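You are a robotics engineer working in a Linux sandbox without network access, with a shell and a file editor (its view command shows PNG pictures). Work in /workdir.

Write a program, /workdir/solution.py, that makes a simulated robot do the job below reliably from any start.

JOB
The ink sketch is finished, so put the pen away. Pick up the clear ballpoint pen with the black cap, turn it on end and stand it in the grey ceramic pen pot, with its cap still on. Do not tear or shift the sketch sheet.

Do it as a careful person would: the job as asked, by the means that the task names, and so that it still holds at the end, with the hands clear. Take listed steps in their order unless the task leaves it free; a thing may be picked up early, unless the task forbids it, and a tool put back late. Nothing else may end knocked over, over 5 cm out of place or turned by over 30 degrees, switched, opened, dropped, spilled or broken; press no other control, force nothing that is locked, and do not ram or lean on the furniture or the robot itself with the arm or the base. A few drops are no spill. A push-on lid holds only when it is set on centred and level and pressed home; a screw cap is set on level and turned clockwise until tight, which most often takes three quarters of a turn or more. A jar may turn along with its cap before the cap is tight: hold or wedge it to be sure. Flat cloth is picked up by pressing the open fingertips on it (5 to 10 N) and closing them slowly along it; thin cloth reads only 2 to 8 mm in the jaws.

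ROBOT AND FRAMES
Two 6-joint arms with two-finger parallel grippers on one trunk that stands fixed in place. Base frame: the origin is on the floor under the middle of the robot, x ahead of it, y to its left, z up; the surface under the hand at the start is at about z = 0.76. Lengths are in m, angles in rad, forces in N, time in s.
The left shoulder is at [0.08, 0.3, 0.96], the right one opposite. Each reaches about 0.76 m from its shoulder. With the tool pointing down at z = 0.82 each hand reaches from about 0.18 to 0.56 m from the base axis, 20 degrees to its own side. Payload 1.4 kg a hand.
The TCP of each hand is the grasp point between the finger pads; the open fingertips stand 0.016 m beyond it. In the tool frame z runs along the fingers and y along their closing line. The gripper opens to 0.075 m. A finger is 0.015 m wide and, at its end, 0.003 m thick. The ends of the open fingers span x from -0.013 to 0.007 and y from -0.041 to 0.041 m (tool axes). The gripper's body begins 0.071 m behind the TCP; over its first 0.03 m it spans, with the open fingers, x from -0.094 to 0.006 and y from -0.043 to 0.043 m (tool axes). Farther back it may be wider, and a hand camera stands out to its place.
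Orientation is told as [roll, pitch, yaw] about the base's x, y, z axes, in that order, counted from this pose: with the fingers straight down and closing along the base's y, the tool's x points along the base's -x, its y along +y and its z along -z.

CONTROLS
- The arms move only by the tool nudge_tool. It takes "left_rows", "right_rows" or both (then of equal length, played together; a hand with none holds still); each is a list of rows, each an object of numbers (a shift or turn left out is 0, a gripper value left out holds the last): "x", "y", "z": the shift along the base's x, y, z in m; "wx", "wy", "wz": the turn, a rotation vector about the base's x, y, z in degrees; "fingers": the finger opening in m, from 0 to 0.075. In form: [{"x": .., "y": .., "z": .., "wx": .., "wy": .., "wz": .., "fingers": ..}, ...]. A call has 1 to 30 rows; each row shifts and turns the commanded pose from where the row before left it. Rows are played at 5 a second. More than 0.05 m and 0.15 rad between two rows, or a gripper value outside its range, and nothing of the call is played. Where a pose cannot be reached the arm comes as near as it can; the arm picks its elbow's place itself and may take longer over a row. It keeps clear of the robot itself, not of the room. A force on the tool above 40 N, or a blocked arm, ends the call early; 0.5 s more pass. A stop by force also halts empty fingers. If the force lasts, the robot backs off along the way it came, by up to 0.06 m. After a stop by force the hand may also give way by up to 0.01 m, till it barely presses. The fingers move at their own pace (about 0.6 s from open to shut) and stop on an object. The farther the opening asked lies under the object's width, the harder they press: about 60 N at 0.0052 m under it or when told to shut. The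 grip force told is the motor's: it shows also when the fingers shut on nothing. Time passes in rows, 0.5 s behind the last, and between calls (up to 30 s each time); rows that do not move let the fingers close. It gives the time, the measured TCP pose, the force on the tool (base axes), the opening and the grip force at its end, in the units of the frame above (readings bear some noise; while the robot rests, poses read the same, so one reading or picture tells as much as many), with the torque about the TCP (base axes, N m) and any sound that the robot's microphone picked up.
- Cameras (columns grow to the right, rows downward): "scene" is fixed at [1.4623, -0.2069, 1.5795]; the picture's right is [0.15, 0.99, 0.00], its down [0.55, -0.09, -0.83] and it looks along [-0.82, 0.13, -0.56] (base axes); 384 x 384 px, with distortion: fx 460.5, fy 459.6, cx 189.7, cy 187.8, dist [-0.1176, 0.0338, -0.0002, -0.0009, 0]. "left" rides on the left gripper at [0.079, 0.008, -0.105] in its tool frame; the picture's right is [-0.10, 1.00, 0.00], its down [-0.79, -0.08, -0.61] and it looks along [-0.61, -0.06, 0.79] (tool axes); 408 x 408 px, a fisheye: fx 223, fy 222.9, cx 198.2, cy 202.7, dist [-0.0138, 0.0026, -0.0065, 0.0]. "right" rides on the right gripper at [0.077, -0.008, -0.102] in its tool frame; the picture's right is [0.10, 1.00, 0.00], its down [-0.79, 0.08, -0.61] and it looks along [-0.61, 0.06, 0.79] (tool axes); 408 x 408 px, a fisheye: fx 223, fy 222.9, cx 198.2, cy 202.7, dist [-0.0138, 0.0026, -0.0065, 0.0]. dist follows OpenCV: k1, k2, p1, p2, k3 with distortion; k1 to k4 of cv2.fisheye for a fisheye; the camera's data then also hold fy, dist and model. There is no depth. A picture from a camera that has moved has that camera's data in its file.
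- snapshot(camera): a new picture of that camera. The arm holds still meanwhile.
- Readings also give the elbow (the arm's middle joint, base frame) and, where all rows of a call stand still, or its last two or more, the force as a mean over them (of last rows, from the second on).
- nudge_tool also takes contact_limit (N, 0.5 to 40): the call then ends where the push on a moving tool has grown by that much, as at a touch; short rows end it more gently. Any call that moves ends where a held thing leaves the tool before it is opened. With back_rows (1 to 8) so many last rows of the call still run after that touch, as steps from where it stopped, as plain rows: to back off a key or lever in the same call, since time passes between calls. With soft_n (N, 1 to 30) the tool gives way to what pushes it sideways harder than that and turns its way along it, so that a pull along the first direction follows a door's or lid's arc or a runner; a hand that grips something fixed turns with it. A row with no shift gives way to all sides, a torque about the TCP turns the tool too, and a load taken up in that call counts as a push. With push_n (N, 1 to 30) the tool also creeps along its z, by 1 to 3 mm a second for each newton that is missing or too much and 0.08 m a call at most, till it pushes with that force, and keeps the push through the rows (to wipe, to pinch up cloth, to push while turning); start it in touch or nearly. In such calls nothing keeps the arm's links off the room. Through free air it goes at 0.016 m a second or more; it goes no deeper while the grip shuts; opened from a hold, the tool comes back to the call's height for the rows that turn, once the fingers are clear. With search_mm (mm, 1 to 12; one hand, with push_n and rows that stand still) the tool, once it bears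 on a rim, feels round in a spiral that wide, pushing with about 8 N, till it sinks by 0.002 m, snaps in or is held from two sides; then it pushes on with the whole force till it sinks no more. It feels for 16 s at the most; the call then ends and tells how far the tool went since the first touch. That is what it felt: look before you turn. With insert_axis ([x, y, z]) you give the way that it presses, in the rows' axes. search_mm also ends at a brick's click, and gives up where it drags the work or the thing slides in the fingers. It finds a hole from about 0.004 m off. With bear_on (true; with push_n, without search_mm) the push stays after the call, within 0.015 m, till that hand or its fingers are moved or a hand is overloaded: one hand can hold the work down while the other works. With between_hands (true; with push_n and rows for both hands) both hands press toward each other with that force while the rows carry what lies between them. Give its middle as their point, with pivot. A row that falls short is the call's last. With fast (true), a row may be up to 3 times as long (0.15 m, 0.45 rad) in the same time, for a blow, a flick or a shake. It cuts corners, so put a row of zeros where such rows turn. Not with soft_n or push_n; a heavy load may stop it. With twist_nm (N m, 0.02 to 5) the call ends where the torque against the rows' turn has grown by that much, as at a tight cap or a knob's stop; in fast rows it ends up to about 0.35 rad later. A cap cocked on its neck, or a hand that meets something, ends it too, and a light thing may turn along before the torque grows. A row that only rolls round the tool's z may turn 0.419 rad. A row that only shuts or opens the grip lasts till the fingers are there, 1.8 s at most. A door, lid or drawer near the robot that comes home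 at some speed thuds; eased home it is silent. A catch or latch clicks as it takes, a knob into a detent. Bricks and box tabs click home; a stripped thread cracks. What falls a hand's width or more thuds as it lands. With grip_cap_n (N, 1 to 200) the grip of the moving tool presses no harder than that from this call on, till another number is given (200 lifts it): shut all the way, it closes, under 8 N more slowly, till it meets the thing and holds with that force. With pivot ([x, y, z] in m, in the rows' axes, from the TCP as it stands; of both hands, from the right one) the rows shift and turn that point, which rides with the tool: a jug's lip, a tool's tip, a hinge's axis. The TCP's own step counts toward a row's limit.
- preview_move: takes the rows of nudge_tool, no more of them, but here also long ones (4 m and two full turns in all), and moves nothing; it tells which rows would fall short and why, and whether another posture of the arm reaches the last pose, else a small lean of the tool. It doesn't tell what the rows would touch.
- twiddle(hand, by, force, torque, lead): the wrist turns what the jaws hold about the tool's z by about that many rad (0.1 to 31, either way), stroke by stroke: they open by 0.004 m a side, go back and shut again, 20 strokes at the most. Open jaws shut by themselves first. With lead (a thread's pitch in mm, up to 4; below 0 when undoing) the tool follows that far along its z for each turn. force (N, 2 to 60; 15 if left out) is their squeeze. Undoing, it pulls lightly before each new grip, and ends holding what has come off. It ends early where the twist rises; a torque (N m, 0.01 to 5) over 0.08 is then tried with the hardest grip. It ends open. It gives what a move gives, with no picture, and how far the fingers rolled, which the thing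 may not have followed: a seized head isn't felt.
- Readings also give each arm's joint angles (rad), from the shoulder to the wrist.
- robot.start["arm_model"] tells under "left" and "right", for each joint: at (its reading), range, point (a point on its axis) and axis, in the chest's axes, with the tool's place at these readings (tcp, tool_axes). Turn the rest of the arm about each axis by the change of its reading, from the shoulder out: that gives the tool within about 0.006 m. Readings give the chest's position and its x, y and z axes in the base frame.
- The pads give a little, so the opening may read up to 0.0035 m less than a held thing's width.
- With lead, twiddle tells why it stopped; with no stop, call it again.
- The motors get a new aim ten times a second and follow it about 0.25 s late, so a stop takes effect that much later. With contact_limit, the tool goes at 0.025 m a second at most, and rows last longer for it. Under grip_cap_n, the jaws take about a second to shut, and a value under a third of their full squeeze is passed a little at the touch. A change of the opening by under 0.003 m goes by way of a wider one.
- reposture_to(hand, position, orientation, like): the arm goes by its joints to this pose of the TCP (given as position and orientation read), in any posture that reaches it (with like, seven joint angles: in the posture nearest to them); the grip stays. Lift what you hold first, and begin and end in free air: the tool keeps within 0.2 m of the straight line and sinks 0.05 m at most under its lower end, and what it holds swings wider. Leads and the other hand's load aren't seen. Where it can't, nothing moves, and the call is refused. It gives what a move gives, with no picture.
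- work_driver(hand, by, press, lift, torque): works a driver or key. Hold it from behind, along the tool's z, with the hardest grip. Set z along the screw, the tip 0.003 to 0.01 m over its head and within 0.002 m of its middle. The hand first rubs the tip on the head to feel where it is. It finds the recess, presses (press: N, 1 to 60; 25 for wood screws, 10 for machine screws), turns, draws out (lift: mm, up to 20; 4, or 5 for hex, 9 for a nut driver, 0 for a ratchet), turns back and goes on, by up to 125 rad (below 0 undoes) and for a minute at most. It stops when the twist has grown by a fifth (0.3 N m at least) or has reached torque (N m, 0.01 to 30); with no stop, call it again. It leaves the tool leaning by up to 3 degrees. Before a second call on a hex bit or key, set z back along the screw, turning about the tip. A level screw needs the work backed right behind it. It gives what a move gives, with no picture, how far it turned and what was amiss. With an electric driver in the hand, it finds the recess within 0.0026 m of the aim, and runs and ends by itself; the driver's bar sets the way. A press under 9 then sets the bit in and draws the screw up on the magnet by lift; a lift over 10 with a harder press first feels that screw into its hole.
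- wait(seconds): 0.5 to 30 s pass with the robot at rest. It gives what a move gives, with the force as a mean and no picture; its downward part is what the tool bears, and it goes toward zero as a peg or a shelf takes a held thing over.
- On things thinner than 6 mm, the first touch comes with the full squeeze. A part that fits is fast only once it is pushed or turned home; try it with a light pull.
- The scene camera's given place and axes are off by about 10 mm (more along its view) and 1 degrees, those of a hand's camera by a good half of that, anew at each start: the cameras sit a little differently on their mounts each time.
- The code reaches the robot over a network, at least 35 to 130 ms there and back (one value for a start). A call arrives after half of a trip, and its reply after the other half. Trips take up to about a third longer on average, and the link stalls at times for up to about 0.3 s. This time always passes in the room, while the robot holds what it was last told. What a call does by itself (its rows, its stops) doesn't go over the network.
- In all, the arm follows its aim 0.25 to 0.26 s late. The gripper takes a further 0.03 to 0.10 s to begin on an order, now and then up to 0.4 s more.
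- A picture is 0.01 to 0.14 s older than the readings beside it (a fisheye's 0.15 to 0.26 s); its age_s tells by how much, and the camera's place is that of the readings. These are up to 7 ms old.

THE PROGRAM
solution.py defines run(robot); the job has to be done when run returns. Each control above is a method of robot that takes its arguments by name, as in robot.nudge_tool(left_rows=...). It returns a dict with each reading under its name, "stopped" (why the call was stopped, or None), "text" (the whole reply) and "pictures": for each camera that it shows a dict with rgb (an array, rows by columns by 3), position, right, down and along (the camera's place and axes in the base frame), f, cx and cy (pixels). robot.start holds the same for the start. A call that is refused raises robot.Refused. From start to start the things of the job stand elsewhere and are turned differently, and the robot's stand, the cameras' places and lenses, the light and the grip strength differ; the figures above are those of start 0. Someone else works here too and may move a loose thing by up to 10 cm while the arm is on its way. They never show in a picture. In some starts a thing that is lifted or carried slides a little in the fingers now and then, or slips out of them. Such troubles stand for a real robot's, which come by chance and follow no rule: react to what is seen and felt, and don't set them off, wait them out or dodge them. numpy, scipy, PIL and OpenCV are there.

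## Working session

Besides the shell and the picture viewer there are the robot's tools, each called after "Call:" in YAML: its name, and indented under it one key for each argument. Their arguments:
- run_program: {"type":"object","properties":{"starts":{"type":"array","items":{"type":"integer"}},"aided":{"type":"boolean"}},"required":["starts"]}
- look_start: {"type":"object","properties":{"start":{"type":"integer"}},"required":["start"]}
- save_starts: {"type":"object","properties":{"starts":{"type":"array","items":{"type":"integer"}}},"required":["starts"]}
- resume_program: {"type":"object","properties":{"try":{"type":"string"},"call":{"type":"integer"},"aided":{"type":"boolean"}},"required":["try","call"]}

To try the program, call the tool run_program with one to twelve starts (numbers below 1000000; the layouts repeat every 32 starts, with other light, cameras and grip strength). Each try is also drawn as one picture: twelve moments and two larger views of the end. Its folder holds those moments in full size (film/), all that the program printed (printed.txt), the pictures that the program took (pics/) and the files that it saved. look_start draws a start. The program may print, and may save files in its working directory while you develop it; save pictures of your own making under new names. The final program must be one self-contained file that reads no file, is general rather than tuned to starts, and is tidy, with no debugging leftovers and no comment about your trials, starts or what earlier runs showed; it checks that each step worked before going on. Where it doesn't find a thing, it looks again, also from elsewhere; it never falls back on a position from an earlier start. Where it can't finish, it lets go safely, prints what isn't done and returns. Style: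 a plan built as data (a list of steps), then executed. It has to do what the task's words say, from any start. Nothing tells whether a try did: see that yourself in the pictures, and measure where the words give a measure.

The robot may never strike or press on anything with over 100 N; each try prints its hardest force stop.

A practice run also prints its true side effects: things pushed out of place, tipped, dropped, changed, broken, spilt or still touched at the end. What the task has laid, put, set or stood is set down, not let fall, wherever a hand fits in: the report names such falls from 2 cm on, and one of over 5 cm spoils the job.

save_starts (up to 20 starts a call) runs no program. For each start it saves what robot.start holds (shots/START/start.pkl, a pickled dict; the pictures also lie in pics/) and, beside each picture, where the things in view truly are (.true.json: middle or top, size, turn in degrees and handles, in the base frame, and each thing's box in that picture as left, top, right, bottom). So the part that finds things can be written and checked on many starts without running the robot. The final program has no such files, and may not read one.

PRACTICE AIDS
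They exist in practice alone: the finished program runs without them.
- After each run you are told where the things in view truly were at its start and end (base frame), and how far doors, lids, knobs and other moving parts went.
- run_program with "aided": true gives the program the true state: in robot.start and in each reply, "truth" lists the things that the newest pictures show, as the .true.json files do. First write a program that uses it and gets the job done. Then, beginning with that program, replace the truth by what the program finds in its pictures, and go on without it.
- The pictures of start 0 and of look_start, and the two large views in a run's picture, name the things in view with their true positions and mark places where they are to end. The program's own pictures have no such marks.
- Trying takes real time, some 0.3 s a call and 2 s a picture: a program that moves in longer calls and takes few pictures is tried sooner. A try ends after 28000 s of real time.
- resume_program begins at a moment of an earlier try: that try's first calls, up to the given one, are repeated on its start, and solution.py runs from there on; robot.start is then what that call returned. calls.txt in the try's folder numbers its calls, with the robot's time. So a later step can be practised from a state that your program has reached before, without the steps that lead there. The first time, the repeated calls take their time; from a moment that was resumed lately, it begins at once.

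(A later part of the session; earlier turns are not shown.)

Call:
run_program:
  starts: [958636,776168]
  aided: true

```text
start 958636: the program ran to its end; ended at 221 s after 157 calls; force stops 0; side effects: none; picture: runs/027_start958636/film.png
truly, at the start (base frame, m): ballpoint pen middle [0.462, 0.141, 0.765], turned -51.0 degrees; pen pot middle [0.51, -0.233, 0.805], turned 53.0 degrees; model stand middle [0.469, 0.639, 0.43], turned 0.0 degrees; curtain ring middle [0.435, 0.435, 0.839], slid to 0.0 (shut 0.0, open -0.226); curtain ring middle [0.355, 0.435, 0.839], slid to 0.0 (shut 0.0, open -0.15); pen cap middle [0.434, 0.207, 0.766], turned -50.0 degrees; block magnet middle [0.41, 0.19, 0.763], turned 3.0 degrees; curtain ring middle [0.295, 0.435, 0.839], slid to -0.0 (shut 0.0, open -0.094); curtain ring middle [0.253, 0.435, 0.839], slid to -0.0 (shut 0.0, open -0.056); block magnet middle [0.414, -0.137, 0.763], turned 24.0 degrees; wing nut middle [0.283, -0.12, 0.816], turned 0.0 degrees; washer middle [0.283, -0.12, 0.804], turned 0.0 degrees; washer middle [0.283, -0.12, 0.802], turned 0.0 degrees; hex lock nut middle [0.283, -0.12, 0.797], turned 0.0 degrees; curtain ring middle [0.596, 0.435, 0.839], slid to 0.0 (shut 0.0, open -0.379); push pin middle [0.645, 0.197, 0.773], turned 0.0 degrees
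truly, at the end (base frame, m): ballpoint pen middle [0.516, -0.224, 0.826], turned 167.0 degrees; pen pot middle [0.51, -0.233, 0.805], turned 53.0 degrees; model stand middle [0.469, 0.639, 0.43], turned 0.0 degrees; curtain ring middle [0.435, 0.435, 0.839], slid to 0.0 (shut 0.0, open -0.226); curtain ring middle [0.518, 0.435, 0.839], slid to 0.0 (shut 0.0, open -0.305); wing nut middle [0.283, -0.12, 0.816], turned 0.0 degrees; pen cap middle [0.543, -0.197, 0.887], turned 167.0 degrees; washer middle [0.283, -0.12, 0.804], turned 0.0 degrees; washer middle [0.283, -0.12, 0.802], turned 0.0 degrees; block magnet middle [0.41, 0.189, 0.763], turned 3.0 degrees; block magnet middle [0.414, -0.137, 0.763], turned 24.0 degrees; plaster wedge middle [0.664, 0.552, 0.897], turned 15.0 degrees; push pin middle [0.645, 0.197, 0.773], turned 0.0 degrees; bud vase middle [0.61, 0.64, 0.935], turned 0.0 degrees; push pin middle [0.646, -0.145, 0.773], turned 0.0 degrees; sketch sheet middle [0.525, 0.025, 0.76], its own corners [[0.411, -0.15, 0.76], [0.65, -0.15, 0.76], [0.65, 0.2, 0.76], [0.4, 0.2, 0.76]], 100% lying open
truly, parts that move: curtain ring slides from 0 (shut) to -226 (open) mm: 0 at the start, 0 to 0 on the way, 0 at the end; curtain ring slides from 0 (shut) to -150 (open) mm: 0 at the start, 0 to 0 on the way, 0 at the end; curtain ring slides from 0 (shut) to -94 (open) mm: -0 at the start, -0 to -0 on the way, -0 at the end; curtain ring slides from 0 (shut) to -56 (open) mm: -0 at the start, -0 to -0 on the way, -0 at the end; curtain ring slides from 0 (shut) to -379 (open) mm: 0 at the start, 0 to 0 on the way, 0 at the end; model turntable turns from 0 (shut) to 90 (open) degrees: 0 at the start, 0 to 0 on the way, 0 at the end; curtain ring slides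 from 0 (shut) to -305 (open) mm: 0 at the start, 0 to 0 on the way, 0 at the end; curtain ring slides from 0 (shut) to -439 (open) mm: 0 at the start, 0 to 0 on the way, 0 at the end
the pen stands in the pot

start 776168: the program ran to its end; ended at 208 s after 156 calls; force stops 0; side effects: none; picture: runs/027_start776168/film.png
truly, at the start (base frame, m): ballpoint pen middle [0.562, 0.141, 0.765], turned -51.0 degrees; pen pot middle [0.653, -0.222, 0.805], turned 100.0 degrees; model stand middle [0.569, 0.639, 0.43], turned 0.0 degrees; curtain ring middle [0.395, 0.435, 0.839], slid to -0.0 (shut 0.0, open -0.094); curtain ring middle [0.353, 0.435, 0.839], slid to -0.0 (shut 0.0, open -0.056); curtain ring middle [0.455, 0.435, 0.839], slid to 0.0 (shut 0.0, open -0.15); curtain ring middle [0.31, 0.435, 0.839], slid to -0.0 (shut 0.0, open -0.017); wing nut middle [0.383, -0.12, 0.816], turned 0.0 degrees; curtain ring middle [0.535, 0.435, 0.839], slid to 0.0 (shut 0.0, open -0.226); block magnet middle [0.51, 0.19, 0.763], turned 3.0 degrees; washer middle [0.383, -0.12, 0.804], turned 0.0 degrees; washer middle [0.383, -0.12, 0.802], turned 0.0 degrees; pen cap middle [0.534, 0.207, 0.766], turned -50.0 degrees; hex lock nut middle [0.383, -0.12, 0.797], turned 0.0 degrees; block magnet middle [0.514, -0.137, 0.763], turned 24.0 degrees; block magnet middle [0.507, 0.031, 0.763], turned 76.0 degrees
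truly, at the end (base frame, m): ballpoint pen middle [0.643, -0.225, 0.826], turned -170.0 degrees; pen pot middle [0.653, -0.222, 0.805], turned 100.0 degrees; model stand middle [0.569, 0.639, 0.43], turned 0.0 degrees; curtain ring middle [0.455, 0.435, 0.839], slid to 0.0 (shut 0.0, open -0.15); curtain ring middle [0.535, 0.435, 0.839], slid to 0.0 (shut 0.0, open -0.226); wing nut middle [0.383, -0.12, 0.816], turned 0.0 degrees; washer middle [0.383, -0.12, 0.802], turned 0.0 degrees; hex lock nut middle [0.383, -0.12, 0.797], turned 0.0 degrees; pen cap middle [0.606, -0.234, 0.887], turned -170.0 degrees; curtain ring middle [0.618, 0.435, 0.839], slid to 0.0 (shut 0.0, open -0.305); block magnet middle [0.514, -0.137, 0.763], turned 24.0 degrees; block magnet middle [0.508, 0.031, 0.763], turned 76.0 degrees
truly, parts that move: curtain ring slides from 0 (shut) to -94 (open) mm: -0 at the start, -0 to -0 on the way, -0 at the end; curtain ring slides from 0 (shut) to -56 (open) mm: -0 at the start, -0 to -0 on the way, -0 at the end; curtain ring slides from 0 (shut) to -150 (open) mm: 0 at the start, 0 to 0 on the way, 0 at the end; curtain ring slides from 0 (shut) to -17 (open) mm: -0 at the start, -0 to -0 on the way, -0 at the end; curtain ring slides from 0 (shut) to -226 (open) mm: 0 at the start, 0 to 0 on the way, 0 at the end; curtain ring slides from 0 (shut) to -305 (open) mm: 0 at the start, 0 to 0 on the way, 0 at the end; model turntable turns from 0 (shut) to 90 (open) degrees: 0 at the start, 0 to 0 on the way, 0 at the end; curtain ring slides from 0 (shut) to -379 (open) mm: 0 at the start, 0 to 0 on the way, 0 at the end
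the pen stands in the pot
```

```bash
cd /workdir; ls; ls dev; wc -l src/*.py; cat src/f_arm.py
```

```text
dev
pics
runs
shots
solution.py
src
start0
base.py
build.sh
calls.py
cam.py
data.py
e1.py
e2.py
e3.py
e4.py
faults.py
h.png
kin.py
m0.png
m1.png
m2.png
m3.png
mkfault.py
mont.py
msgs.py
rec.py
show.py
sub.py
summ.py
t_all.py
t_any.py
t_cand.py
t_cast.py
t_close.py
t_cover.py
t_enter.py
t_far.py
t_feat.py
t_gap.py
t_map.py
t_moved.py
t_near.py
t_pens.py
t_plan.py
t_rel.py
t_route.py
t_stand.py
t_stand2.py
t_stand3.py
t_survey.py
t_tip.py
t_tipfalse.py
t_tipshow.py
t_weak.py
track.py
vis.py
x1.py
x2.py
   64 src/a_head.py
  111 src/b_view.py
  136 src/c_pen.py
  110 src/d_pot.py
   44 src/d_qcheck.py
   59 src/e_table.py
  236 src/f_arm.py
  144 src/g_plan.py
  299 src/h_job.py
 1203 total
# ---------------------------------------------------------------- the arms

def tool_axes(pose):
    """The tool's x, y and z axes as the columns of a matrix, for one pose or many."""
    yaw, pitch = np.broadcast_arrays(pose.yaw, pose.pitch)
    sine, cosine = np.sin(pitch)[..., None], np.cos(pitch)[..., None]
    return np.stack([-cosine * level(yaw) - sine * UP, level(yaw + np.pi / 2),
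                     sine * level(yaw) - cosine * UP], -1)


def shifted(pose, shift):
    return pose._replace(point=pose.point + shift)


def apart(first, second):
    """How unlike two poses are, in m; a radian counts as 0.1 m."""
    return np.linalg.norm(first.point - second.point, axis=-1) \
        + 0.1 * (np.abs(wrap(first.yaw - second.yaw)) + np.abs(first.pitch - second.pitch))


def waypoints(start, goals, pace):
    """Poses along straight lines from the start through the goals, at most `pace` apart."""
    poses = [start]
    for goal in goals:
        last = poses[-1]
        goal = goal._replace(yaw=last.yaw + wrap(goal.yaw - last.yaw))
        turn = np.hypot(goal.yaw - last.yaw, goal.pitch - last.pitch)
        count = int(max(np.linalg.norm(goal.point - last.point) / pace, turn / 0.1)) + 1
        poses += [Pose(*(a + (b - a) * (k + 1) / count for a, b in zip(last, goal))) for k in range(count)]
    return poses


def shoulder(side):
    return np.array([0.06, SHOULDER_Y[side], 0.96])


def hand_parts(pose):
    """The middles and radii of balls that outline the fingers, the gripper's body, the wrist and the camera."""
    balls = np.array([[x, side * y, z, radius] for side in (-1, 1) for x, y, z, radius in [
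        (0, 0.02, -0.005, 0.008), (-0.04, 0.02, -0.035, 0.012), (0, 0.045, -0.075, 0.015),
        (-0.045, 0.045, -0.08, 0.015), (-0.085, 0.03, -0.083, 0.017)]]
        + [[-0.044, 0, -0.125, 0.05], [-0.044, 0, -0.166, 0.04], [0.078, 0, -0.104, 0.025]])
    places = np.einsum("...ij,kj->...ki", tool_axes(pose), balls[:, :3] - [0, 0, PINCH])
    return pose.point[..., None, :] + places, balls[:, 3]


def reach_margin(side, pose):
    """Roughly how far, in m, a pose lies inside what the arm can do without meeting the chest."""
    axes = tool_axes(pose)
    x, z = axes[..., 0], axes[..., 2]
    wrist = pose.point - (0.1663 + PINCH) * z - 0.044 * x - shoulder(side)
    ahead, aside = level(azimuth(wrist)), level(azimuth(wrist) + np.pi / 2)
    slope = np.arctan2(z[..., 2], (z * ahead).sum(-1))
    swing = np.arcsin((z * aside).sum(-1))
    unrolled = np.sin(slope)[..., None] * ahead - np.cos(slope)[..., None] * UP
    roll = np.arctan2((np.cross(unrolled, x) * z).sum(-1), (unrolled * x).sum(-1))

    out = (wrist * ahead).sum(-1) - 0.02 - 0.074 * np.cos(slope)
    up = wrist[..., 2] - 0.074 * np.sin(slope)
    span, upper, fore = np.hypot(out, up), 0.264, 0.2522
    bend = np.arccos(np.clip((span ** 2 - upper ** 2 - fore ** 2) / (2 * upper * fore), -1, 1))
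    upper_slope = np.arctan2(up, out) + np.arctan2(fore * np.sin(bend), upper + fore * np.cos(bend))
    nod = upper_slope - bend - 0.24 - slope
    spare_turn = np.minimum.reduce([1.536 - np.abs(nod), 1.5 - np.abs(swing), 2.06 - np.abs(roll),
                                    1.9 - np.abs(azimuth(wrist))])

    parts, radii = hand_parts(pose)
    from_chest = np.linalg.norm(parts - np.clip(parts, [-0.03, -0.41, 0.82], [0.165, 0.41, 0.90]), axis=-1)
    return np.minimum.reduce([upper + fore - span, span - 0.12, 0.12 * spare_turn, (from_chest - radii).min(-1)])


def pen_direction(grip, axes):
    """From the pinch toward the tip of the held pen."""
    return axes @ [np.cos(grip.lean) * (1 if grip.tip_side else -1), 0, np.sin(grip.lean)]


def lowest_point(pose, grip):
    """The height of the lowest part of the hand and of the pen in it."""
    parts, radii = hand_parts(pose)
    hanging = 0.006
    if grip:
        dip = -pen_direction(grip, tool_axes(pose))[..., 2]
        hanging = hanging + np.maximum(grip.to_tip * dip, (grip.to_tip - BARREL - CAP) * dip)
    return np.minimum((parts[..., 2] - radii).min(-1), pose.point[..., 2] - hanging)


def route(side, start, goal, grip):
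    """Poses that lead from start to goal, in reach and over what stands on the table: up, across and down."""
    ends = np.array([[*pose.point, pose.yaw, pose.pitch] for pose in (start, goal)])
    best = np.array([ends[0], ends[0], ends.mean(axis=0), ends[1], ends[1]])
    spread = np.array([[0, 0, 0, 0, 0], [0, 0, 0.05, 0, 0.15], [0.04, 0.04, 0.05, 0.3, 0.3],
                       [0, 0, 0.05, 0, 0.15], [0, 0, 0, 0, 0]])
    floor = np.array([lowest_point(start, grip), np.inf, np.inf, lowest_point(goal, grip)])
    floor = np.minimum(floor, TABLE_Z + POT_HEIGHT + 0.025)[:, None]
    shares = np.linspace(0, 1, 7)[:, None]
    random = np.random.default_rng(0)
    for scale in (1, 1, 0.6, 0.4, 0.25, 0.15):
        ways = best + scale * spread * np.vstack([np.zeros((1, 5, 5)), random.normal(size=(200, 5, 5))])
        legs = np.diff(ways, axis=1)
        samples = ways[:, :-1, None] + shares * legs[:, :, None]
        poses = Pose(samples[..., :3], samples[..., 3], samples[..., 4])
        tight = np.maximum(0.025 - reach_margin(side, poses), 0)
        low = np.maximum(floor - lowest_point(poses, grip), 0)
        length = np.linalg.norm(legs * [1, 1, 1, 0.1, 0.1], axis=-1).sum(-1)
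        best = ways[np.argmin(length + ((30 * tight) ** 2 + (20 * low) ** 2).sum((1, 2)))]
    return [Pose(way[:3], way[3], way[4]) for way in best[1:]]


class Hand:
    """One arm. Its joints are soft, so the pose it is aimed at is kept apart from the one it reads."""

    def __init__(self, robot, side):
        self.robot, self.side = robot, side
        self.mount = Mount()
        self.grip = None                # how it holds the pen, if it does
        self.trim = -0.005 * UP         # how far the aim has to lie from the goal of a descent
        self.snags = []                 # the poses where it was held back
        self.popped = False             # a cap was heard to come loose
        self.note(robot.start)
        self.aim_tcp, self.aim_axes = self.tcp, self.axes

    def note(self, reading):
        turn = Rotation.from_euler("xyz", reading[self.side + "_orientation"])
        self.tcp = np.array(reading[self.side + "_position"], float)
        self.axes = turn.as_matrix() * [-1, 1, -1]
        self.opening = reading[self.side + "_gripper_width"]

    def unwound(self, pose):
        """The same pose, with its yaw on the turn that the wrist can make."""
        ahead = azimuth(pose.point - shoulder(self.side))
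        return pose._replace(yaw=ahead + wrap(pose.yaw - ahead))

    def pose_of(self, tcp, axes):
        yaw = azimuth(axes[:, 1]) - np.pi / 2
        return self.unwound(Pose(tcp + PINCH * axes[:, 2], yaw, np.arctan2(axes[:, 2] @ level(yaw), -axes[2, 2])))

    @property
    def pose(self):
        return self.pose_of(self.tcp, self.axes)

    @property
    def aim(self):
        return self.pose_of(self.aim_tcp, self.aim_axes)

    @property
    def lag(self):
        """How far the hand stands above its aim."""
        return self.tcp[2] - self.aim_tcp[2]

    @property
    def holds_pen(self):
        return 0.003 < self.opening < 0.013

    def play(self, rows, **options):
        """Play some rows. Tells what went wrong, if anything did."""
        reading = self.robot.nudge_tool(**{self.side + "_rows": rows}, **options)
        self.note(reading)
        self.popped = self.popped or "pop" in str(reading.get("heard"))
        signs = [sign for sign in ("out of reach", "leant on something") if sign in reading["text"]]
        if np.linalg.norm(self.tcp - self.aim_tcp) > 0.035:
            signs.append("held back")
        if reading["stopped"] or signs:
            self.aim_tcp, self.aim_axes = self.tcp, self.axes
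        return reading["stopped"] or ", ".join(signs)

    def follow(self, poses):
        """Aim at one pose after another. Tells what went wrong, if anything did."""
        for first in range(0, len(poses), 29):
            rows = []
            for pose in poses[first:first + 29]:
                axes = tool_axes(pose)
                tcp = pose.point - PINCH * axes[:, 2]
                twist = Rotation.from_matrix(axes @ self.aim_axes.T).as_rotvec(degrees=True)
                rows.append(dict(zip(("x", "y", "z", "wx", "wy", "wz"), map(float, [*(tcp - self.aim_tcp), *twist]))))
                self.aim_tcp, self.aim_axes = tcp, axes
            trouble = self.play(rows + [{"x": 0.0}])
            if trouble:
                return trouble
        return ""

    def move(self, *goals, pace=0.03):
        """Shift the aim through some poses along straight lines; back off a little where that fails."""
        poses = waypoints(self.aim, goals, pace)
        trouble = self.follow(poses[1:])
        if self.grip and ("held thing" in trouble or not self.holds_pen):
            raise Setback("the pen slipped from the fingers")
        if trouble:
            self.snags.append(self.pose)
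            reached = np.argmin([apart(pose, self.pose) for pose in poses[1:]])
            self.follow(waypoints(self.aim, poses[reached::-1][:4], pace)[1:])
            raise Setback(f"the {self.side} hand did not finish its move ({trouble})")

    def travel(self, goal):
        self.move(*route(self.side, self.aim, self.unwound(goal), self.grip))
        self.trim = -0.005 * UP

    def lift(self, height, pace=0.02):
        self.move(shifted(self.aim, height * UP), pace=pace)

    def fingers(self, opening):
        self.play([{"fingers": opening}] * 3, grip_cap_n=25)

    def come_down(self, goal, run_up=0.03):
        """Reach a pose from above: the joints' friction then always leaves the hand off by the same."""
        above = shifted(goal, self.trim + run_up * UP)
        if self.aim.point[2] < above.point[2] - 0.01:
            self.lift(above.point[2] - self.aim.point[2])
        self.move(above)
        self.lift(-run_up, pace=0.005)
        if self.lag > 0.015:
            self.snags.append(self.pose)
            raise Setback(f"something is in the {self.side} hand's way")
        self.trim = self.aim.point - self.pose.point

    def sink(self, lowest, pace=0.002):
        """Creep down to a height, or until something bears the hand. Tells whether something does."""
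        heights, lags = [self.pose.point[2]], [self.lag]
        while heights[-1] > lowest + 0.0004:
            self.lift(-np.clip(0.7 * (heights[-1] - lowest), 0.0008, pace))
            heights.append(self.pose.point[2])
            lags.append(self.lag)
            still = [lag for lag, height in zip(lags, heights) if height < heights[-1] + 0.0008]
            pressed = lags[-1] - max(np.median(lags[:3]), 0.004)
            if pressed > (0.006 if lags[-1] - still[0] > 0.005 else 0.009):
                self.lift(0.004)
                return True
        return False

    def look(self):
        view = View(self.robot.snapshot(camera=self.side)["pictures"][self.side])
        self.mount.learn(view, self.tcp, self.axes, self.opening)
        view.place += self.axes @ self.mount.shift
        view.hide_gripper(self.tcp, self.axes, self.opening)
        return view
```

```bash
cd /workdir; cat src/g_plan.py
```

```text
# ---------------------------------------------------------------- planning

HOVER = 0.07                        # above the pen, for the first close look
RIM_GAP = 0.02                      # between the pen's tip and the rim, on the way in
STAND_OFF = 0.07                    # short of the pot, for the close look
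ROOMY = 0.03                        # a margin that needs no bettering
CAP_GAP = 0.036                     # from the pinch to the cap, which the fingers must not wedge off

STANDING_GRIPS = [Grip(BARREL - CAP_GAP, True, np.radians(lean)) for lean in (20, 10)]
CARRYING_GRIPS = [Grip(to_tip, tip_side, np.radians(lean)) for to_tip in (BARREL - CAP_GAP, 0.065, 0.04)
                  for tip_side in (False, True) for lean in (0, 10, -10, 20, -20, 30, -30)]


def grip_pose(grip, pen, height=0.0):
    """The pose that pinches a lying pen, or one above it. The fingers lean toward the tip."""
    point = pen.mouth + (BARREL - grip.to_tip) * level(pen.heading) + height * UP
    if grip.tip_side:
        return Pose(point, pen.heading + np.pi, -grip.lean)
    return Pose(point, pen.heading, grip.lean)


def entry_pose(grip, rim, yaw, tilt, height, short=0.0):
    """The pose that holds the pen on end, its tip at a height over the rim and so far short of the pot."""
    behind = short + (grip.to_tip - POT_DEPTH / 2) * np.sin(tilt)
    point = rim - np.multiply.outer(behind, np.ones(3)) * level(yaw) \
        + np.multiply.outer(height + grip.to_tip * np.cos(tilt), UP)
    return Pose(point, yaw, np.pi / 2 - grip.lean + tilt)


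def hand_room(pose, beside):
    """How far the hand stays from things as tall as the pot, given how far places lie beside them."""
    parts, radii = hand_parts(pose)
    over = parts[..., 2] - TABLE_Z - POT_HEIGHT
    return (np.hypot(np.maximum(beside(parts), 0), np.maximum(over, 0)) - radii).min(-1)


def beside_pot(pot):
    return lambda points: np.linalg.norm((points - pot.rim)[..., :2], axis=-1) - POT_RADIUS


def merit(margin):
    """Margins as scores to be added up: 0 when roomy, falling ever faster as they shrink."""
    return -np.maximum(1 - margin / ROOMY, 0) ** 2


def strict_merit(margin):
    return np.where(margin > 0.003, 3 * merit(margin), -np.inf)


def reach_merit(side, *poses):
    return strict_merit(np.minimum.reduce([reach_margin(side, pose) for pose in poses]))


def room_merit(side, pose, table):
    """How well a pose keeps off what stands on the table, and off where the hand was held back before."""
    snagged = sum(np.maximum(1 - apart(pose, snag) / 0.2, 0) for snag in table.snags[side])
    return merit(hand_room(pose, table.headroom)) - 5 * snagged


def grip_merit(side, grip, pen, table, pot):
    """How well a hand can take, or lay down, a pen that lies there."""
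    low = grip_pose(grip, pen)
    score = reach_merit(side, low, shifted(low, HOVER * UP)) + room_merit(side, low, table)
    return score + strict_merit(hand_room(low, beside_pot(pot))) if pot else score


def best_entry(side, grip, pot, table):
    """The merit, yaw and tilt of the best way for a hand to bring the pen into the pot."""
    turn, tilt = np.radians(grid(np.arange(-90, 91, 5), [0, -8, 8, 15]))
    yaw = azimuth(pot.rim - shoulder(side)) + turn
    rim = np.append(pot.rim[:2], TABLE_Z + POT_HEIGHT)
    short, over, inside = (entry_pose(grip, rim, yaw, tilt, *where)
                           for where in ((RIM_GAP, STAND_OFF), (RIM_GAP + 0.02,), (-POT_DEPTH,)))
    stretch = max(np.linalg.norm((rim - shoulder(side))[:2]) - 0.6, 0)
    scores = reach_merit(side, short, over, inside) + room_merit(side, inside, table) \
        - 0.2 * turn ** 2 - 5 * np.abs(tilt) - 30 * stretch
    best = np.argmax(scores)
    return scores[best], yaw[best], tilt[best]


def resting_places(table, pot, origin):
    """Ways for the pen to lie on a free spot, and the merit of each: best on bare wood, on the way to the pot."""
    points = table_points(0.016).reshape(-1, 3) + (PEN_AXIS_Z - TABLE_Z) * UP
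    points = points[table.clearance(points) > 0.02]
    index, heading = grid(np.arange(len(points)), np.radians(np.arange(-180, 180, 10)))
    line = points[index, None] + np.linspace(-CAP, BARREL, 9)[:, None] * level(heading)[:, None]
    clearance = table.clearance(line).min(-1)
    if pot:
        clearance = np.minimum(clearance, beside_pot(pot)(line).min(-1) - 0.05)
    free = clearance > 0.015
    scores = 8 * merit(clearance[free] / 2) - 2 * (table.off_paper(line[free]) == 0).any(-1)
    mouths, goal = points[index[free]], pot.rim if pot else origin
    way = np.linalg.norm(mouths - origin, axis=-1) + np.linalg.norm(mouths - goal, axis=-1)
    return Pen(mouths, heading[free], 1.0), scores - 10 * (way - np.linalg.norm(goal - origin))


def best_place(places, scores):
    best = np.argmax(scores)
    return scores[best], Pen(places.mouth[best], places.heading[best], 1.0)


def make_plan(pen, pot, table, held, regrasp):
    """The steps that take the pen to the pot, from the table or from the hand that holds it."""
    finishers = {(side, grip): best_entry(side, grip, pot, table)[0] - 1.5 * rank
                 for side in SHOULDER_Y for rank, grip in enumerate(STANDING_GRIPS)}
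    finishers = {hold: score for hold, score in finishers.items() if score > -np.inf}
    if held:
        starters = {held: 0.0}
    else:
        starters = {(side, grip): grip_merit(side, grip, pen, table, pot) - grip.lean ** 2 + 5 * grip.to_tip
                    for side in SHOULDER_Y for grip in CARRYING_GRIPS}

    def opening(side, grip):
        return [] if held else [Step("pick", side, {"grip": grip})]

    def ending(side):
        return [Step("stand", side, {}), Step("confirm", side, {}), Step("park", side, {})]

    options = [(starters[hold] + finishers[hold], opening(*hold) + ending(hold[0]))
               for hold in finishers if hold in starters and not regrasp]
    places, place_scores = resting_places(table, pot, pen.mouth)
    if len(place_scores):
        retake = {hold: score + grip_merit(*hold, places, table, pot) for hold, score in finishers.items()}
        for giver in sorted(starters, key=starters.get, reverse=True)[:12]:
            laying = starters[giver] + place_scores + grip_merit(*giver, places, table, pot)
            for (taker, grip), taking in retake.items():
                score, place = best_place(places, laying + taking)
                relay = [Step("lay", giver[0], {"place": place}), Step("pick", taker, {"grip": grip})]
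                options.append((score - 2, opening(*giver) + relay + ending(taker)))
    score, plan = max(options, key=lambda option: option[0], default=(-np.inf, []))
    return plan if score > -np.inf else []


def make_retreat(pen, pot, table, held):
    """The steps that leave the hands empty and clear when the job cannot be finished."""
    plan = [Step("park", side, {}) for side in SHOULDER_Y]
    if held:
        places, scores = resting_places(table, pot, pen.mouth)
        if len(scores):
            _, place = best_place(places, scores + grip_merit(*held, places, table, pot))
            plan.insert(0, Step("lay", held[0], {"place": place}))
    return plan
```

```bash
cd /workdir; cat src/h_job.py
```

```text
# ---------------------------------------------------------------- the job

VIEWPOINTS = [(side, Pose(np.array(point), *np.radians(turn))) for side, point, turn in [
    ("right", (0.38, -0.25, 1.05), (0, 32)),
    ("right", (0.34, -0.12, 1.03), (35, 12)),
    ("left", (0.38, 0.22, 1.03), (-20, 22)),
    ("left", (0.30, 0.32, 1.01), (0, 6)),
    ("left", (0.52, 0.14, 1.00), (-20, 30)),
    ("left", (0.36, 0.08, 0.99), (-50, 10)),
    ("left", (0.42, 0.36, 1.02), (30, 30)),
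    ("left", (0.32, 0.33, 1.00), (70, 18)),
    ("right", (0.52, -0.14, 1.00), (20, 30)),
    ("right", (0.30, -0.32, 1.01), (0, 6)),
    ("right", (0.52, -0.32, 1.03), (-10, 35)),
]]
USUAL_VIEWPOINTS = 4
PICK_OPENING = 0.034
EASED_OPENING = 0.02                # frees the pen while the fingertips are still within the rim
NUDGED = 0.12                       # how far someone may have moved a thing since it was seen
ROUNDS = 10


class Job:
    """What the robot knows of the scene, and the steps that a plan is made of."""

    def __init__(self, robot):
        self.robot = robot
        self.hands = {side: Hand(robot, side) for side in SHOULDER_Y}
        self.pen = self.pot = self.table = None
        self.doubted = []               # where a close look did not bear a sighting out
        self.regrasp = False            # the pen does not sit in the fingers as it should
        self.done = False

    @property
    def held(self):
        """The side and the grip that hold the pen, or None."""
        return next(((side, hand.grip) for side, hand in self.hands.items() if hand.grip), None)

    def park(self, hand):
        rest = Pose(np.array([0.32, 1.1 * SHOULDER_Y[hand.side], 1.0]), 0.0, 0.2)
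        if np.linalg.norm(hand.aim.point - rest.point) > 0.06:
            hand.travel(rest)

    def take_turn(self, side):
        """The hand of that side, with the other one out of its way."""
        for other in self.hands.values():
            if other.side != side:
                self.park(other)
        return self.hands[side]

    def survey(self):
        """Look the table over for the pen, the pot and free room; from more places while one is missing."""
        views, pens, pots = {side: [] for side in self.hands}, [], []

        def study(view):
            for found, sightings in ((None if self.held else find_pen(view), pens), (find_pot(view), pots)):
                if found:
                    doubts = sum(np.linalg.norm(found[0] - place) < 0.06 for place in self.doubted)
                    trust = 2 * found.score - 1 - np.linalg.norm(found[0] - view.place) - 0.3 * doubts
                    sightings.append((trust, found))

        for count, (side, pose) in enumerate(VIEWPOINTS):
            sure = [any(trust > 0.3 for trust, _ in sightings) for sightings in (pens, pots)]
            if count >= USUAL_VIEWPOINTS and (sure[0] or self.held) and sure[1]:
                break
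            if any(apart(pose, snag) < 0.1 for snag in self.hands[side].snags):
                continue
            hand = self.take_turn(side)
            hand.travel(pose)
            views[side].append(hand.look())
            study(views[side][-1])
        else:
            for hand in self.hands.values():
                self.park(hand)
            study(View(self.robot.snapshot(camera="scene")["pictures"]["scene"]))
        pen, self.pot = (max(s, key=lambda sighting: sighting[0])[1] if s else None for s in (pens, pots))
        snags = {side: hand.snags for side, hand in self.hands.items()}
        self.table = TableMap(views.values(), pen, snags, earlier=self.table)
        self.pen = self.pen if self.held else pen

    def room_at_pot(self, view, pose):
        """How far a pose keeps the hand from the pot, which is looked for again if it may have come close."""
        if not self.pot:
            return np.inf
        if hand_room(pose, beside_pot(self.pot)) < NUDGED:
            pot = find_pot(view, near=self.pot.rim) or find_pot(view)
            if pot and np.linalg.norm(pot.rim - self.pot.rim) < NUDGED:
                self.pot = pot
        return hand_room(pose, beside_pot(self.pot))

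    def doubt_pen(self):
        self.doubted.append(self.pen.mouth)
        self.pen = None

    def see_pen(self, hand, grip, table_error=0.0):
        """Look at the pen from close by. Tells how far the pinch is off, along the pen and across it."""
        view = hand.look()
        view.place -= table_error * UP
        pen = find_pen(view, near=self.pen)
        if pen is None:
            self.doubt_pen()
            raise Setback("the pen is not where it was seen")
        self.pen = pen
        goal = grip_pose(grip, pen)
        margin = min(reach_margin(hand.side, goal), self.room_at_pot(view, goal))
        if margin < 0 or abs(wrap(goal.yaw - hand.pose.yaw)) > 0.6:
            raise Setback("the pen does not lie as planned")
        offset = hand.pose.point - goal.point
        print(f"  pen seen {pen.mouth.round(3)} {np.degrees(pen.heading):.0f} s {pen.score:.2f} off {(1000 * offset).round()}")  # DEBUG
        return abs(offset @ level(pen.heading)), abs(offset @ level(pen.heading + np.pi / 2))

    def line_up(self, hand, grip, approach, most_along, table_error=0.0):
        """Repeat an approach until a look shows the pen between the open fingers."""
        for slack in (0, 0, 0.002, 0.004):
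            approach()
            along, across = self.see_pen(hand, grip, table_error)
            if along < most_along + slack and across < 0.005 + slack:
                return
        hand.snags.append(hand.pose)
        raise Setback("the fingers do not line up with the pen")

    def pick(self, hand, grip):
        """Take the lying pen by its barrel."""
        hand.travel(grip_pose(grip, self.pen, HOVER))
        hand.fingers(PICK_OPENING)
        self.see_pen(hand, grip)
        hand.move(grip_pose(grip, self.pen, HOVER))
        hand.come_down(grip_pose(grip, self.pen, 0.035))
        self.see_pen(hand, grip)
        self.line_up(hand, grip, lambda: hand.come_down(grip_pose(grip, self.pen, 0.02)), 0.012)

        if not hand.sink(PEN_AXIS_Z - 0.02):
            raise Setback("the fingers did not meet the table")
        table_error = hand.pose.point[2] - PEN_AXIS_Z
        print(f"  table error {table_error * 1000:.1f}")  # DEBUG
        self.see_pen(hand, grip, table_error)

        def straddle():
            hand.come_down(grip_pose(grip, self.pen, table_error + 0.007))
            hand.sink(PEN_AXIS_Z + table_error + 0.0008)

        self.line_up(hand, grip, straddle, 0.006, table_error)
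        hand.fingers(0.0)
        if not hand.holds_pen:
            self.doubt_pen()
            raise Setback("the fingers did not close on the pen")
        hand.grip = grip
        hand.lift(0.05, pace=0.01)
        hand.look()  # DEBUG

    def lay(self, hand, place):
        """Lay the held pen down on the table."""
        grip = hand.grip
        hand.travel(grip_pose(grip, place, HOVER))
        if self.room_at_pot(hand.look(), grip_pose(grip, place)) < 0:
            raise Setback("the pot stands in the way")
        hand.come_down(grip_pose(grip, place, 0.022))
        if not hand.sink(PEN_AXIS_Z - 0.02):
            raise Setback("the pen did not meet the table")
        print(f"  lay error {(hand.pose.point[2] - PEN_AXIS_Z) * 1000:.1f}")  # DEBUG
        hand.fingers(PICK_OPENING)
        hand.grip, self.pen, self.regrasp = None, None, False
        hand.lift(HOVER, pace=0.01)
        self.pen = find_pen(hand.look(), near=place)
        if self.pen is None:
            raise Setback("the pen does not lie where it was laid")

    def see_pot(self, hand, anywhere=False):
        view = hand.look()
        pot = find_pot(view, near=self.pot.rim) or (anywhere and find_pot(view))
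        print(f"  pot seen {pot and (pot.rim.round(3), round(pot.score, 2))}")  # DEBUG
        if not pot:
            if anywhere:
                self.doubted.append(self.pot.rim)
                self.pot = None
            raise Setback("the pot is not where it was seen")
        self.pot = pot
        return view

    def face_pot(self, hand):
        """Bring the held pen, on end, before the pot. Gives the yaw and the tilt for going in."""
        for _ in range(4):
            score, yaw, tilt = best_entry(hand.side, hand.grip, self.pot, self.table)
            if score == -np.inf:
                raise Setback("the pot is out of this hand's reach")
            rim = np.append(self.pot.rim[:2], TABLE_Z + POT_HEIGHT)
            before = entry_pose(hand.grip, rim, yaw, tilt, RIM_GAP + 0.015, STAND_OFF)
            hand.travel(before._replace(pitch=np.radians(55)))
            self.see_pot(hand, anywhere=True)
            if np.linalg.norm((self.pot.rim - rim)[:2]) < 0.02:
                return yaw, tilt
        raise Setback("the pot does not stay in one place")

    def stand(self, hand):
        """Turn the held pen on end, lower it into the pot until it stands, and let go."""
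        grip = hand.grip
        yaw, tilt = self.face_pot(hand)

        def entry(height, short=0.005):
            return entry_pose(grip, self.pot.rim, yaw, tilt, height, short)

        hand.come_down(entry(0, STAND_OFF))
        self.see_pot(hand)
        for _ in range(3):
            hand.come_down(entry(RIM_GAP))
            blocked = hand.sink(entry(-0.025).point[2], pace=0.003)
            view = self.see_pot(hand)
            pinch = hand.pose.point
            tip = pinch + grip.to_tip * pen_direction(grip, hand.axes)
            centred = np.linalg.norm((pinch - entry(0).point)[:2]) < 0.012
            print(f"  entry blocked {blocked} off {((pinch - entry(0).point) * 1000).round()}")  # DEBUG
            if pen_enters(view, self.pot, pinch, tip) and centred and not blocked:
                break
        else:
            self.regrasp = True
            raise Setback("the pen does not go into the pot")

        hand.lift(entry(0.025 - POT_DEPTH).point[2] - pinch[2], pace=0.005)
        if not hand.sink(entry(-POT_DEPTH - 0.025).point[2]):
            self.regrasp = True
            raise Setback("the pen did not meet the pot's floor")
        print(f"  floor {((hand.pose.point - entry(-POT_DEPTH).point) * 1000).round()}")  # DEBUG
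        hand.look()  # DEBUG
        hand.lift(0.006)
        hand.fingers(EASED_OPENING)
        hand.grip = self.pen = None
        hand.lift(0.02, pace=0.005)
        hand.fingers(PICK_OPENING)
        hand.move(shifted(hand.aim, -0.1 * hand.aim_axes[:, 2]), pace=0.01)

    def confirm(self, hand):
        """See, from beside the pot, that the pen stands in it."""
        grip = STANDING_GRIPS[0]
        rim = np.append(self.pot.rim[:2], TABLE_Z + POT_HEIGHT)
        _, yaw, _ = best_entry(hand.side, grip, self.pot, self.table)
        for turn in (0, 0.5, -0.5):
            pose = entry_pose(grip, rim, yaw + turn, 0.0, -0.02, 0.11)
            if reach_margin(hand.side, pose) > 0.005:
                hand.travel(pose)
                view = hand.look()
                pot = find_pot(view, near=rim) or find_pot(view)
                print(f"  standing {pot and (round(pot.score, 2), round(standing_score(view, pot), 2))}")  # DEBUG
                if pot and standing_score(view, pot) > 0.7:
                    self.done = True
                    return
        raise Setback("the pen is not seen in the pot")

    def recover(self):
        """After a setback: keep a pen that is still held, and bring the hands up."""
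        for hand in self.hands.values():
            if hand.grip:
                hand.fingers(0.0)
                if not hand.holds_pen:
                    hand.grip, self.pen, self.regrasp = None, None, False
            if not hand.grip and hand.opening < 0.025:
                hand.fingers(PICK_OPENING)
            at_pot = hand.aim.pitch > np.radians(50)
            rise = TABLE_Z + (POT_HEIGHT + 0.03 if at_pot else 0.06) - lowest_point(hand.aim, hand.grip)
            if rise > 0.005:
                hand.lift(rise)

    def next_plan(self):
        """Look round as far as needed, and plan the rest of the job."""
        if not (self.pot and (self.pen or self.held)):
            self.survey()
        if not self.pot:
            raise Setback("the pot was not found")
        if not (self.pen or self.held):
            side = min(SHOULDER_Y, key=lambda s: np.linalg.norm(self.pot.rim - shoulder(s)))
            return [Step("confirm", side, {}), Step("park", side, {})]
        plan = make_plan(self.pen, self.pot, self.table, self.held, self.regrasp)
        if not plan:
            self.doubted += [self.pen.mouth, self.pot.rim]
            self.pot = None
            raise Setback("no way to take the pen to the pot was found")
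        return plan

    def attempt(self, planner):
        """Run the steps of one plan, up to the first setback."""
        try:
            self.recover()
            for step in planner():
                print(f"{step.action}: {step.side} hand")
                print("  ", step.details)  # DEBUG
                getattr(self, step.action)(self.take_turn(step.side), **step.details)
        except (Setback, self.robot.Refused) as setback:
            print("setback:", setback)


def run(robot):
    job = Job(robot)
    for _ in range(ROUNDS):
        job.attempt(job.next_plan)
        if job.done:
            loose = any(hand.popped for hand in job.hands.values())
            print("the pen stands in the pot" + ("; not done: its cap was heard to come loose" if loose else ""))
            return
    job.attempt(lambda: make_retreat(job.pen, job.pot, job.table, job.held))
    print("not done: the pen does not stand in the pot")
```

```bash
cd /workdir; ls runs | tail -30; cat runs/026_start958636/printed.txt; sed -n 60,80p runs/026_start958636/calls.txt | cut -c1-300; sed -n 150,175p runs/026_start958636/calls.txt | cut -c1-300; cat dev/calls.py; cat dev/kin.py; cat dev/rec.py; cat dev/build.sh
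```

```text
023_start13
023_start15
023_start17
023_start2
023_start21
023_start23
023_start9
024_start14
024_start16
024_start18
024_start19
024_start2
024_start21
025_start14
025_start16
025_start21
026_start249871
026_start320000
026_start341106
026_start411233
026_start432340
026_start502466
026_start523574
026_start593700
026_start684933
026_start776168
026_start867402
026_start958636
027_start776168
027_start958636
pick: left hand
lay: left hand
pick: right hand
setback: the right hand did not finish its move (out of reach)
pick: left hand
lay: left hand
pick: left hand
stand: left hand
setback: the left hand did not finish its move (out of reach, held back)
stand: left hand
setback: the left hand did not finish its move (out of reach, held back)
stand: left hand
setback: the left hand did not finish its move (out of reach, held back)
stand: left hand
setback: the left hand did not finish its move (out of reach, held back)
stand: left hand
setback: the left hand did not finish its move (out of reach, held back)
stand: left hand
setback: the left hand did not finish its move (out of reach, held back)
stand: left hand
setback: the left hand did not finish its move (out of reach, held back)
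stand: left hand
setback: the left hand did not finish its move (out of reach, held back)
stand: left hand
setback: the left hand did not finish its move (out of reach, held back)
lay: left hand
setback: the left hand did not finish its move (out of reach, held back)
not done: the pen does not stand in the pot
60 87.9 s nudge_tool
61 89.0 s nudge_tool
62 90.0 s nudge_tool
63 91.5 s nudge_tool
64 93.9 s nudge_tool
65 94.0 s snapshot
66 98.9 s nudge_tool
67 105.7 s nudge_tool
68 109.0 s nudge_tool
69 112.3 s nudge_tool
70 112.5 s snapshot
71 113.5 s nudge_tool
72 114.5 s nudge_tool
73 121.6 s nudge_tool
74 124.4 s nudge_tool
75 129.0 s nudge_tool
76 130.3 s nudge_tool
77 130.4 s snapshot
78 131.6 s nudge_tool
79 132.6 s nudge_tool
80 134.9 s nudge_tool
150 224.6 s nudge_tool
151 225.6 s nudge_tool
152 226.7 s nudge_tool
153 226.8 s snapshot
154 228.2 s nudge_tool
155 229.2 s nudge_tool
156 231.5 s nudge_tool
157 232.5 s nudge_tool
158 233.6 s nudge_tool
159 234.6 s nudge_tool
160 234.8 s snapshot
161 237.5 s nudge_tool
162 239.6 s nudge_tool
163 241.3 s nudge_tool
164 243.2 s nudge_tool
165 244.4 s nudge_tool
166 245.5 s nudge_tool
167 247.4 s nudge_tool
168 249.3 s nudge_tool
169 250.5 s nudge_tool
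170 252.3 s nudge_tool
171 254.0 s nudge_tool
172 255.2 s nudge_tool
173 256.9 s nudge_tool
174 258.6 s nudge_tool
175 259.8 s nudge_tool
import sys,pickle,numpy as np
sys.path.insert(0,'/workdir/dev')
from vis import *
L=pickle.load(open(f'/workdir/runs/{sys.argv[1]}/log.pkl','rb')); a,b=(int(sys.argv[2]),int(sys.argv[3])) if len(sys.argv)>2 else (0,999)
cmd={h:np.array(L[0][2][h+'_position']) for h in('left','right')}
for i,(n,k,o) in enumerate(L):
    if n=='nudge_tool':
        h='left' if 'left_rows' in k else 'right'; R=k[h+'_rows']
        cmd[h]=cmd[h]+np.array([[r.get(c,0) for c in 'xyz'] for r in R]).sum(0)
        t,A,w=rd(o,h); yaw=azimuth(A[:,1])-np.pi/2; pit=np.arctan2(A[:,2]@level(yaw),-A[2,2])
        if a<=i<=b: print(i,h[0],len(R),'t%.0f'%o['time'],'p',(t+PINCH*A[:,2]).round(4),'y%.0f p%.0f'%(np.degrees(wrap(yaw)),np.degrees(pit)),'err',((t-cmd[h])*1e3).round(1),'w',w,'F',o[h+'_force'],o['stopped'] or '', 'm%.3f'%reach_margin(h,Pose(t+PINCH*A[:,2],yaw,pit)), *[x for x in o['text'].split('\n') if 'short' in x or 'reach' in x or 'sound' in x or 'hear' in x])
        if o['stopped']: cmd[h]=t
    elif a<=i<=b and n!='start':
        T={t['name']:t for t in o.get('truth',[])}
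        print(i,n,k,*[(T[x]['centre']) for x in('ballpoint pen','pen cap','pen pot') if x in T])
import numpy as np, pickle
from scipy.spatial.transform import Rotation as Rot
DOWN=np.diag([-1.,1,-1])
def fk(m,q,chest=np.array([0,0,.96])):
    p=np.array(m['tcp']);R=np.array(m['tool_axes']).T
    for i in reversed(range(7)):
        a=np.array(m['axis'][i])
        if not a.any(): continue
        T=Rot.from_rotvec(a/np.linalg.norm(a)*(q[i]-m['at'][i])).as_matrix()
        o=np.array(m['point'][i]); p=o+T@(p-o); R=T@R
    return p+chest,R


# ---- dev only
import pickle
class Rec:
    def __init__(s,r): s.r=r; s.log=[('start',{},r.start)]; s.start=r.start; s.Refused=r.Refused
    def __getattr__(s,n):
        f=getattr(s.r,n)
        def g(**k):
            o=f(**k); s.log.append((n,k,o)); return o
        return g
_run=run
_print=print
def run(robot):
    r=Rec(robot); notes=[]
    def note(*a):
        t=' '.join(map(str,a)); notes.append(f'[{len(r.log)-1}] {t}')
        if not t.startswith(' ') and not t.endswith(' hand'): _print(t)
    globals()['print']=note
    try: _run(r)
    finally:
        pickle.dump(r.log,open('log.pkl','wb')); open('notes.txt','w').write('\n'.join(notes)+'\n')
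#!/bin/bash
# build.sh dev|final
cd /workdir
if [ "$1" = final ]; then cat src/*.py | grep -v '# DEBUG$' > solution.py; else cat src/*.py dev/rec.py > solution.py; fi
python -c "import ast;ast.parse(open('/workdir/solution.py').read())" && wc -l solution.py
```

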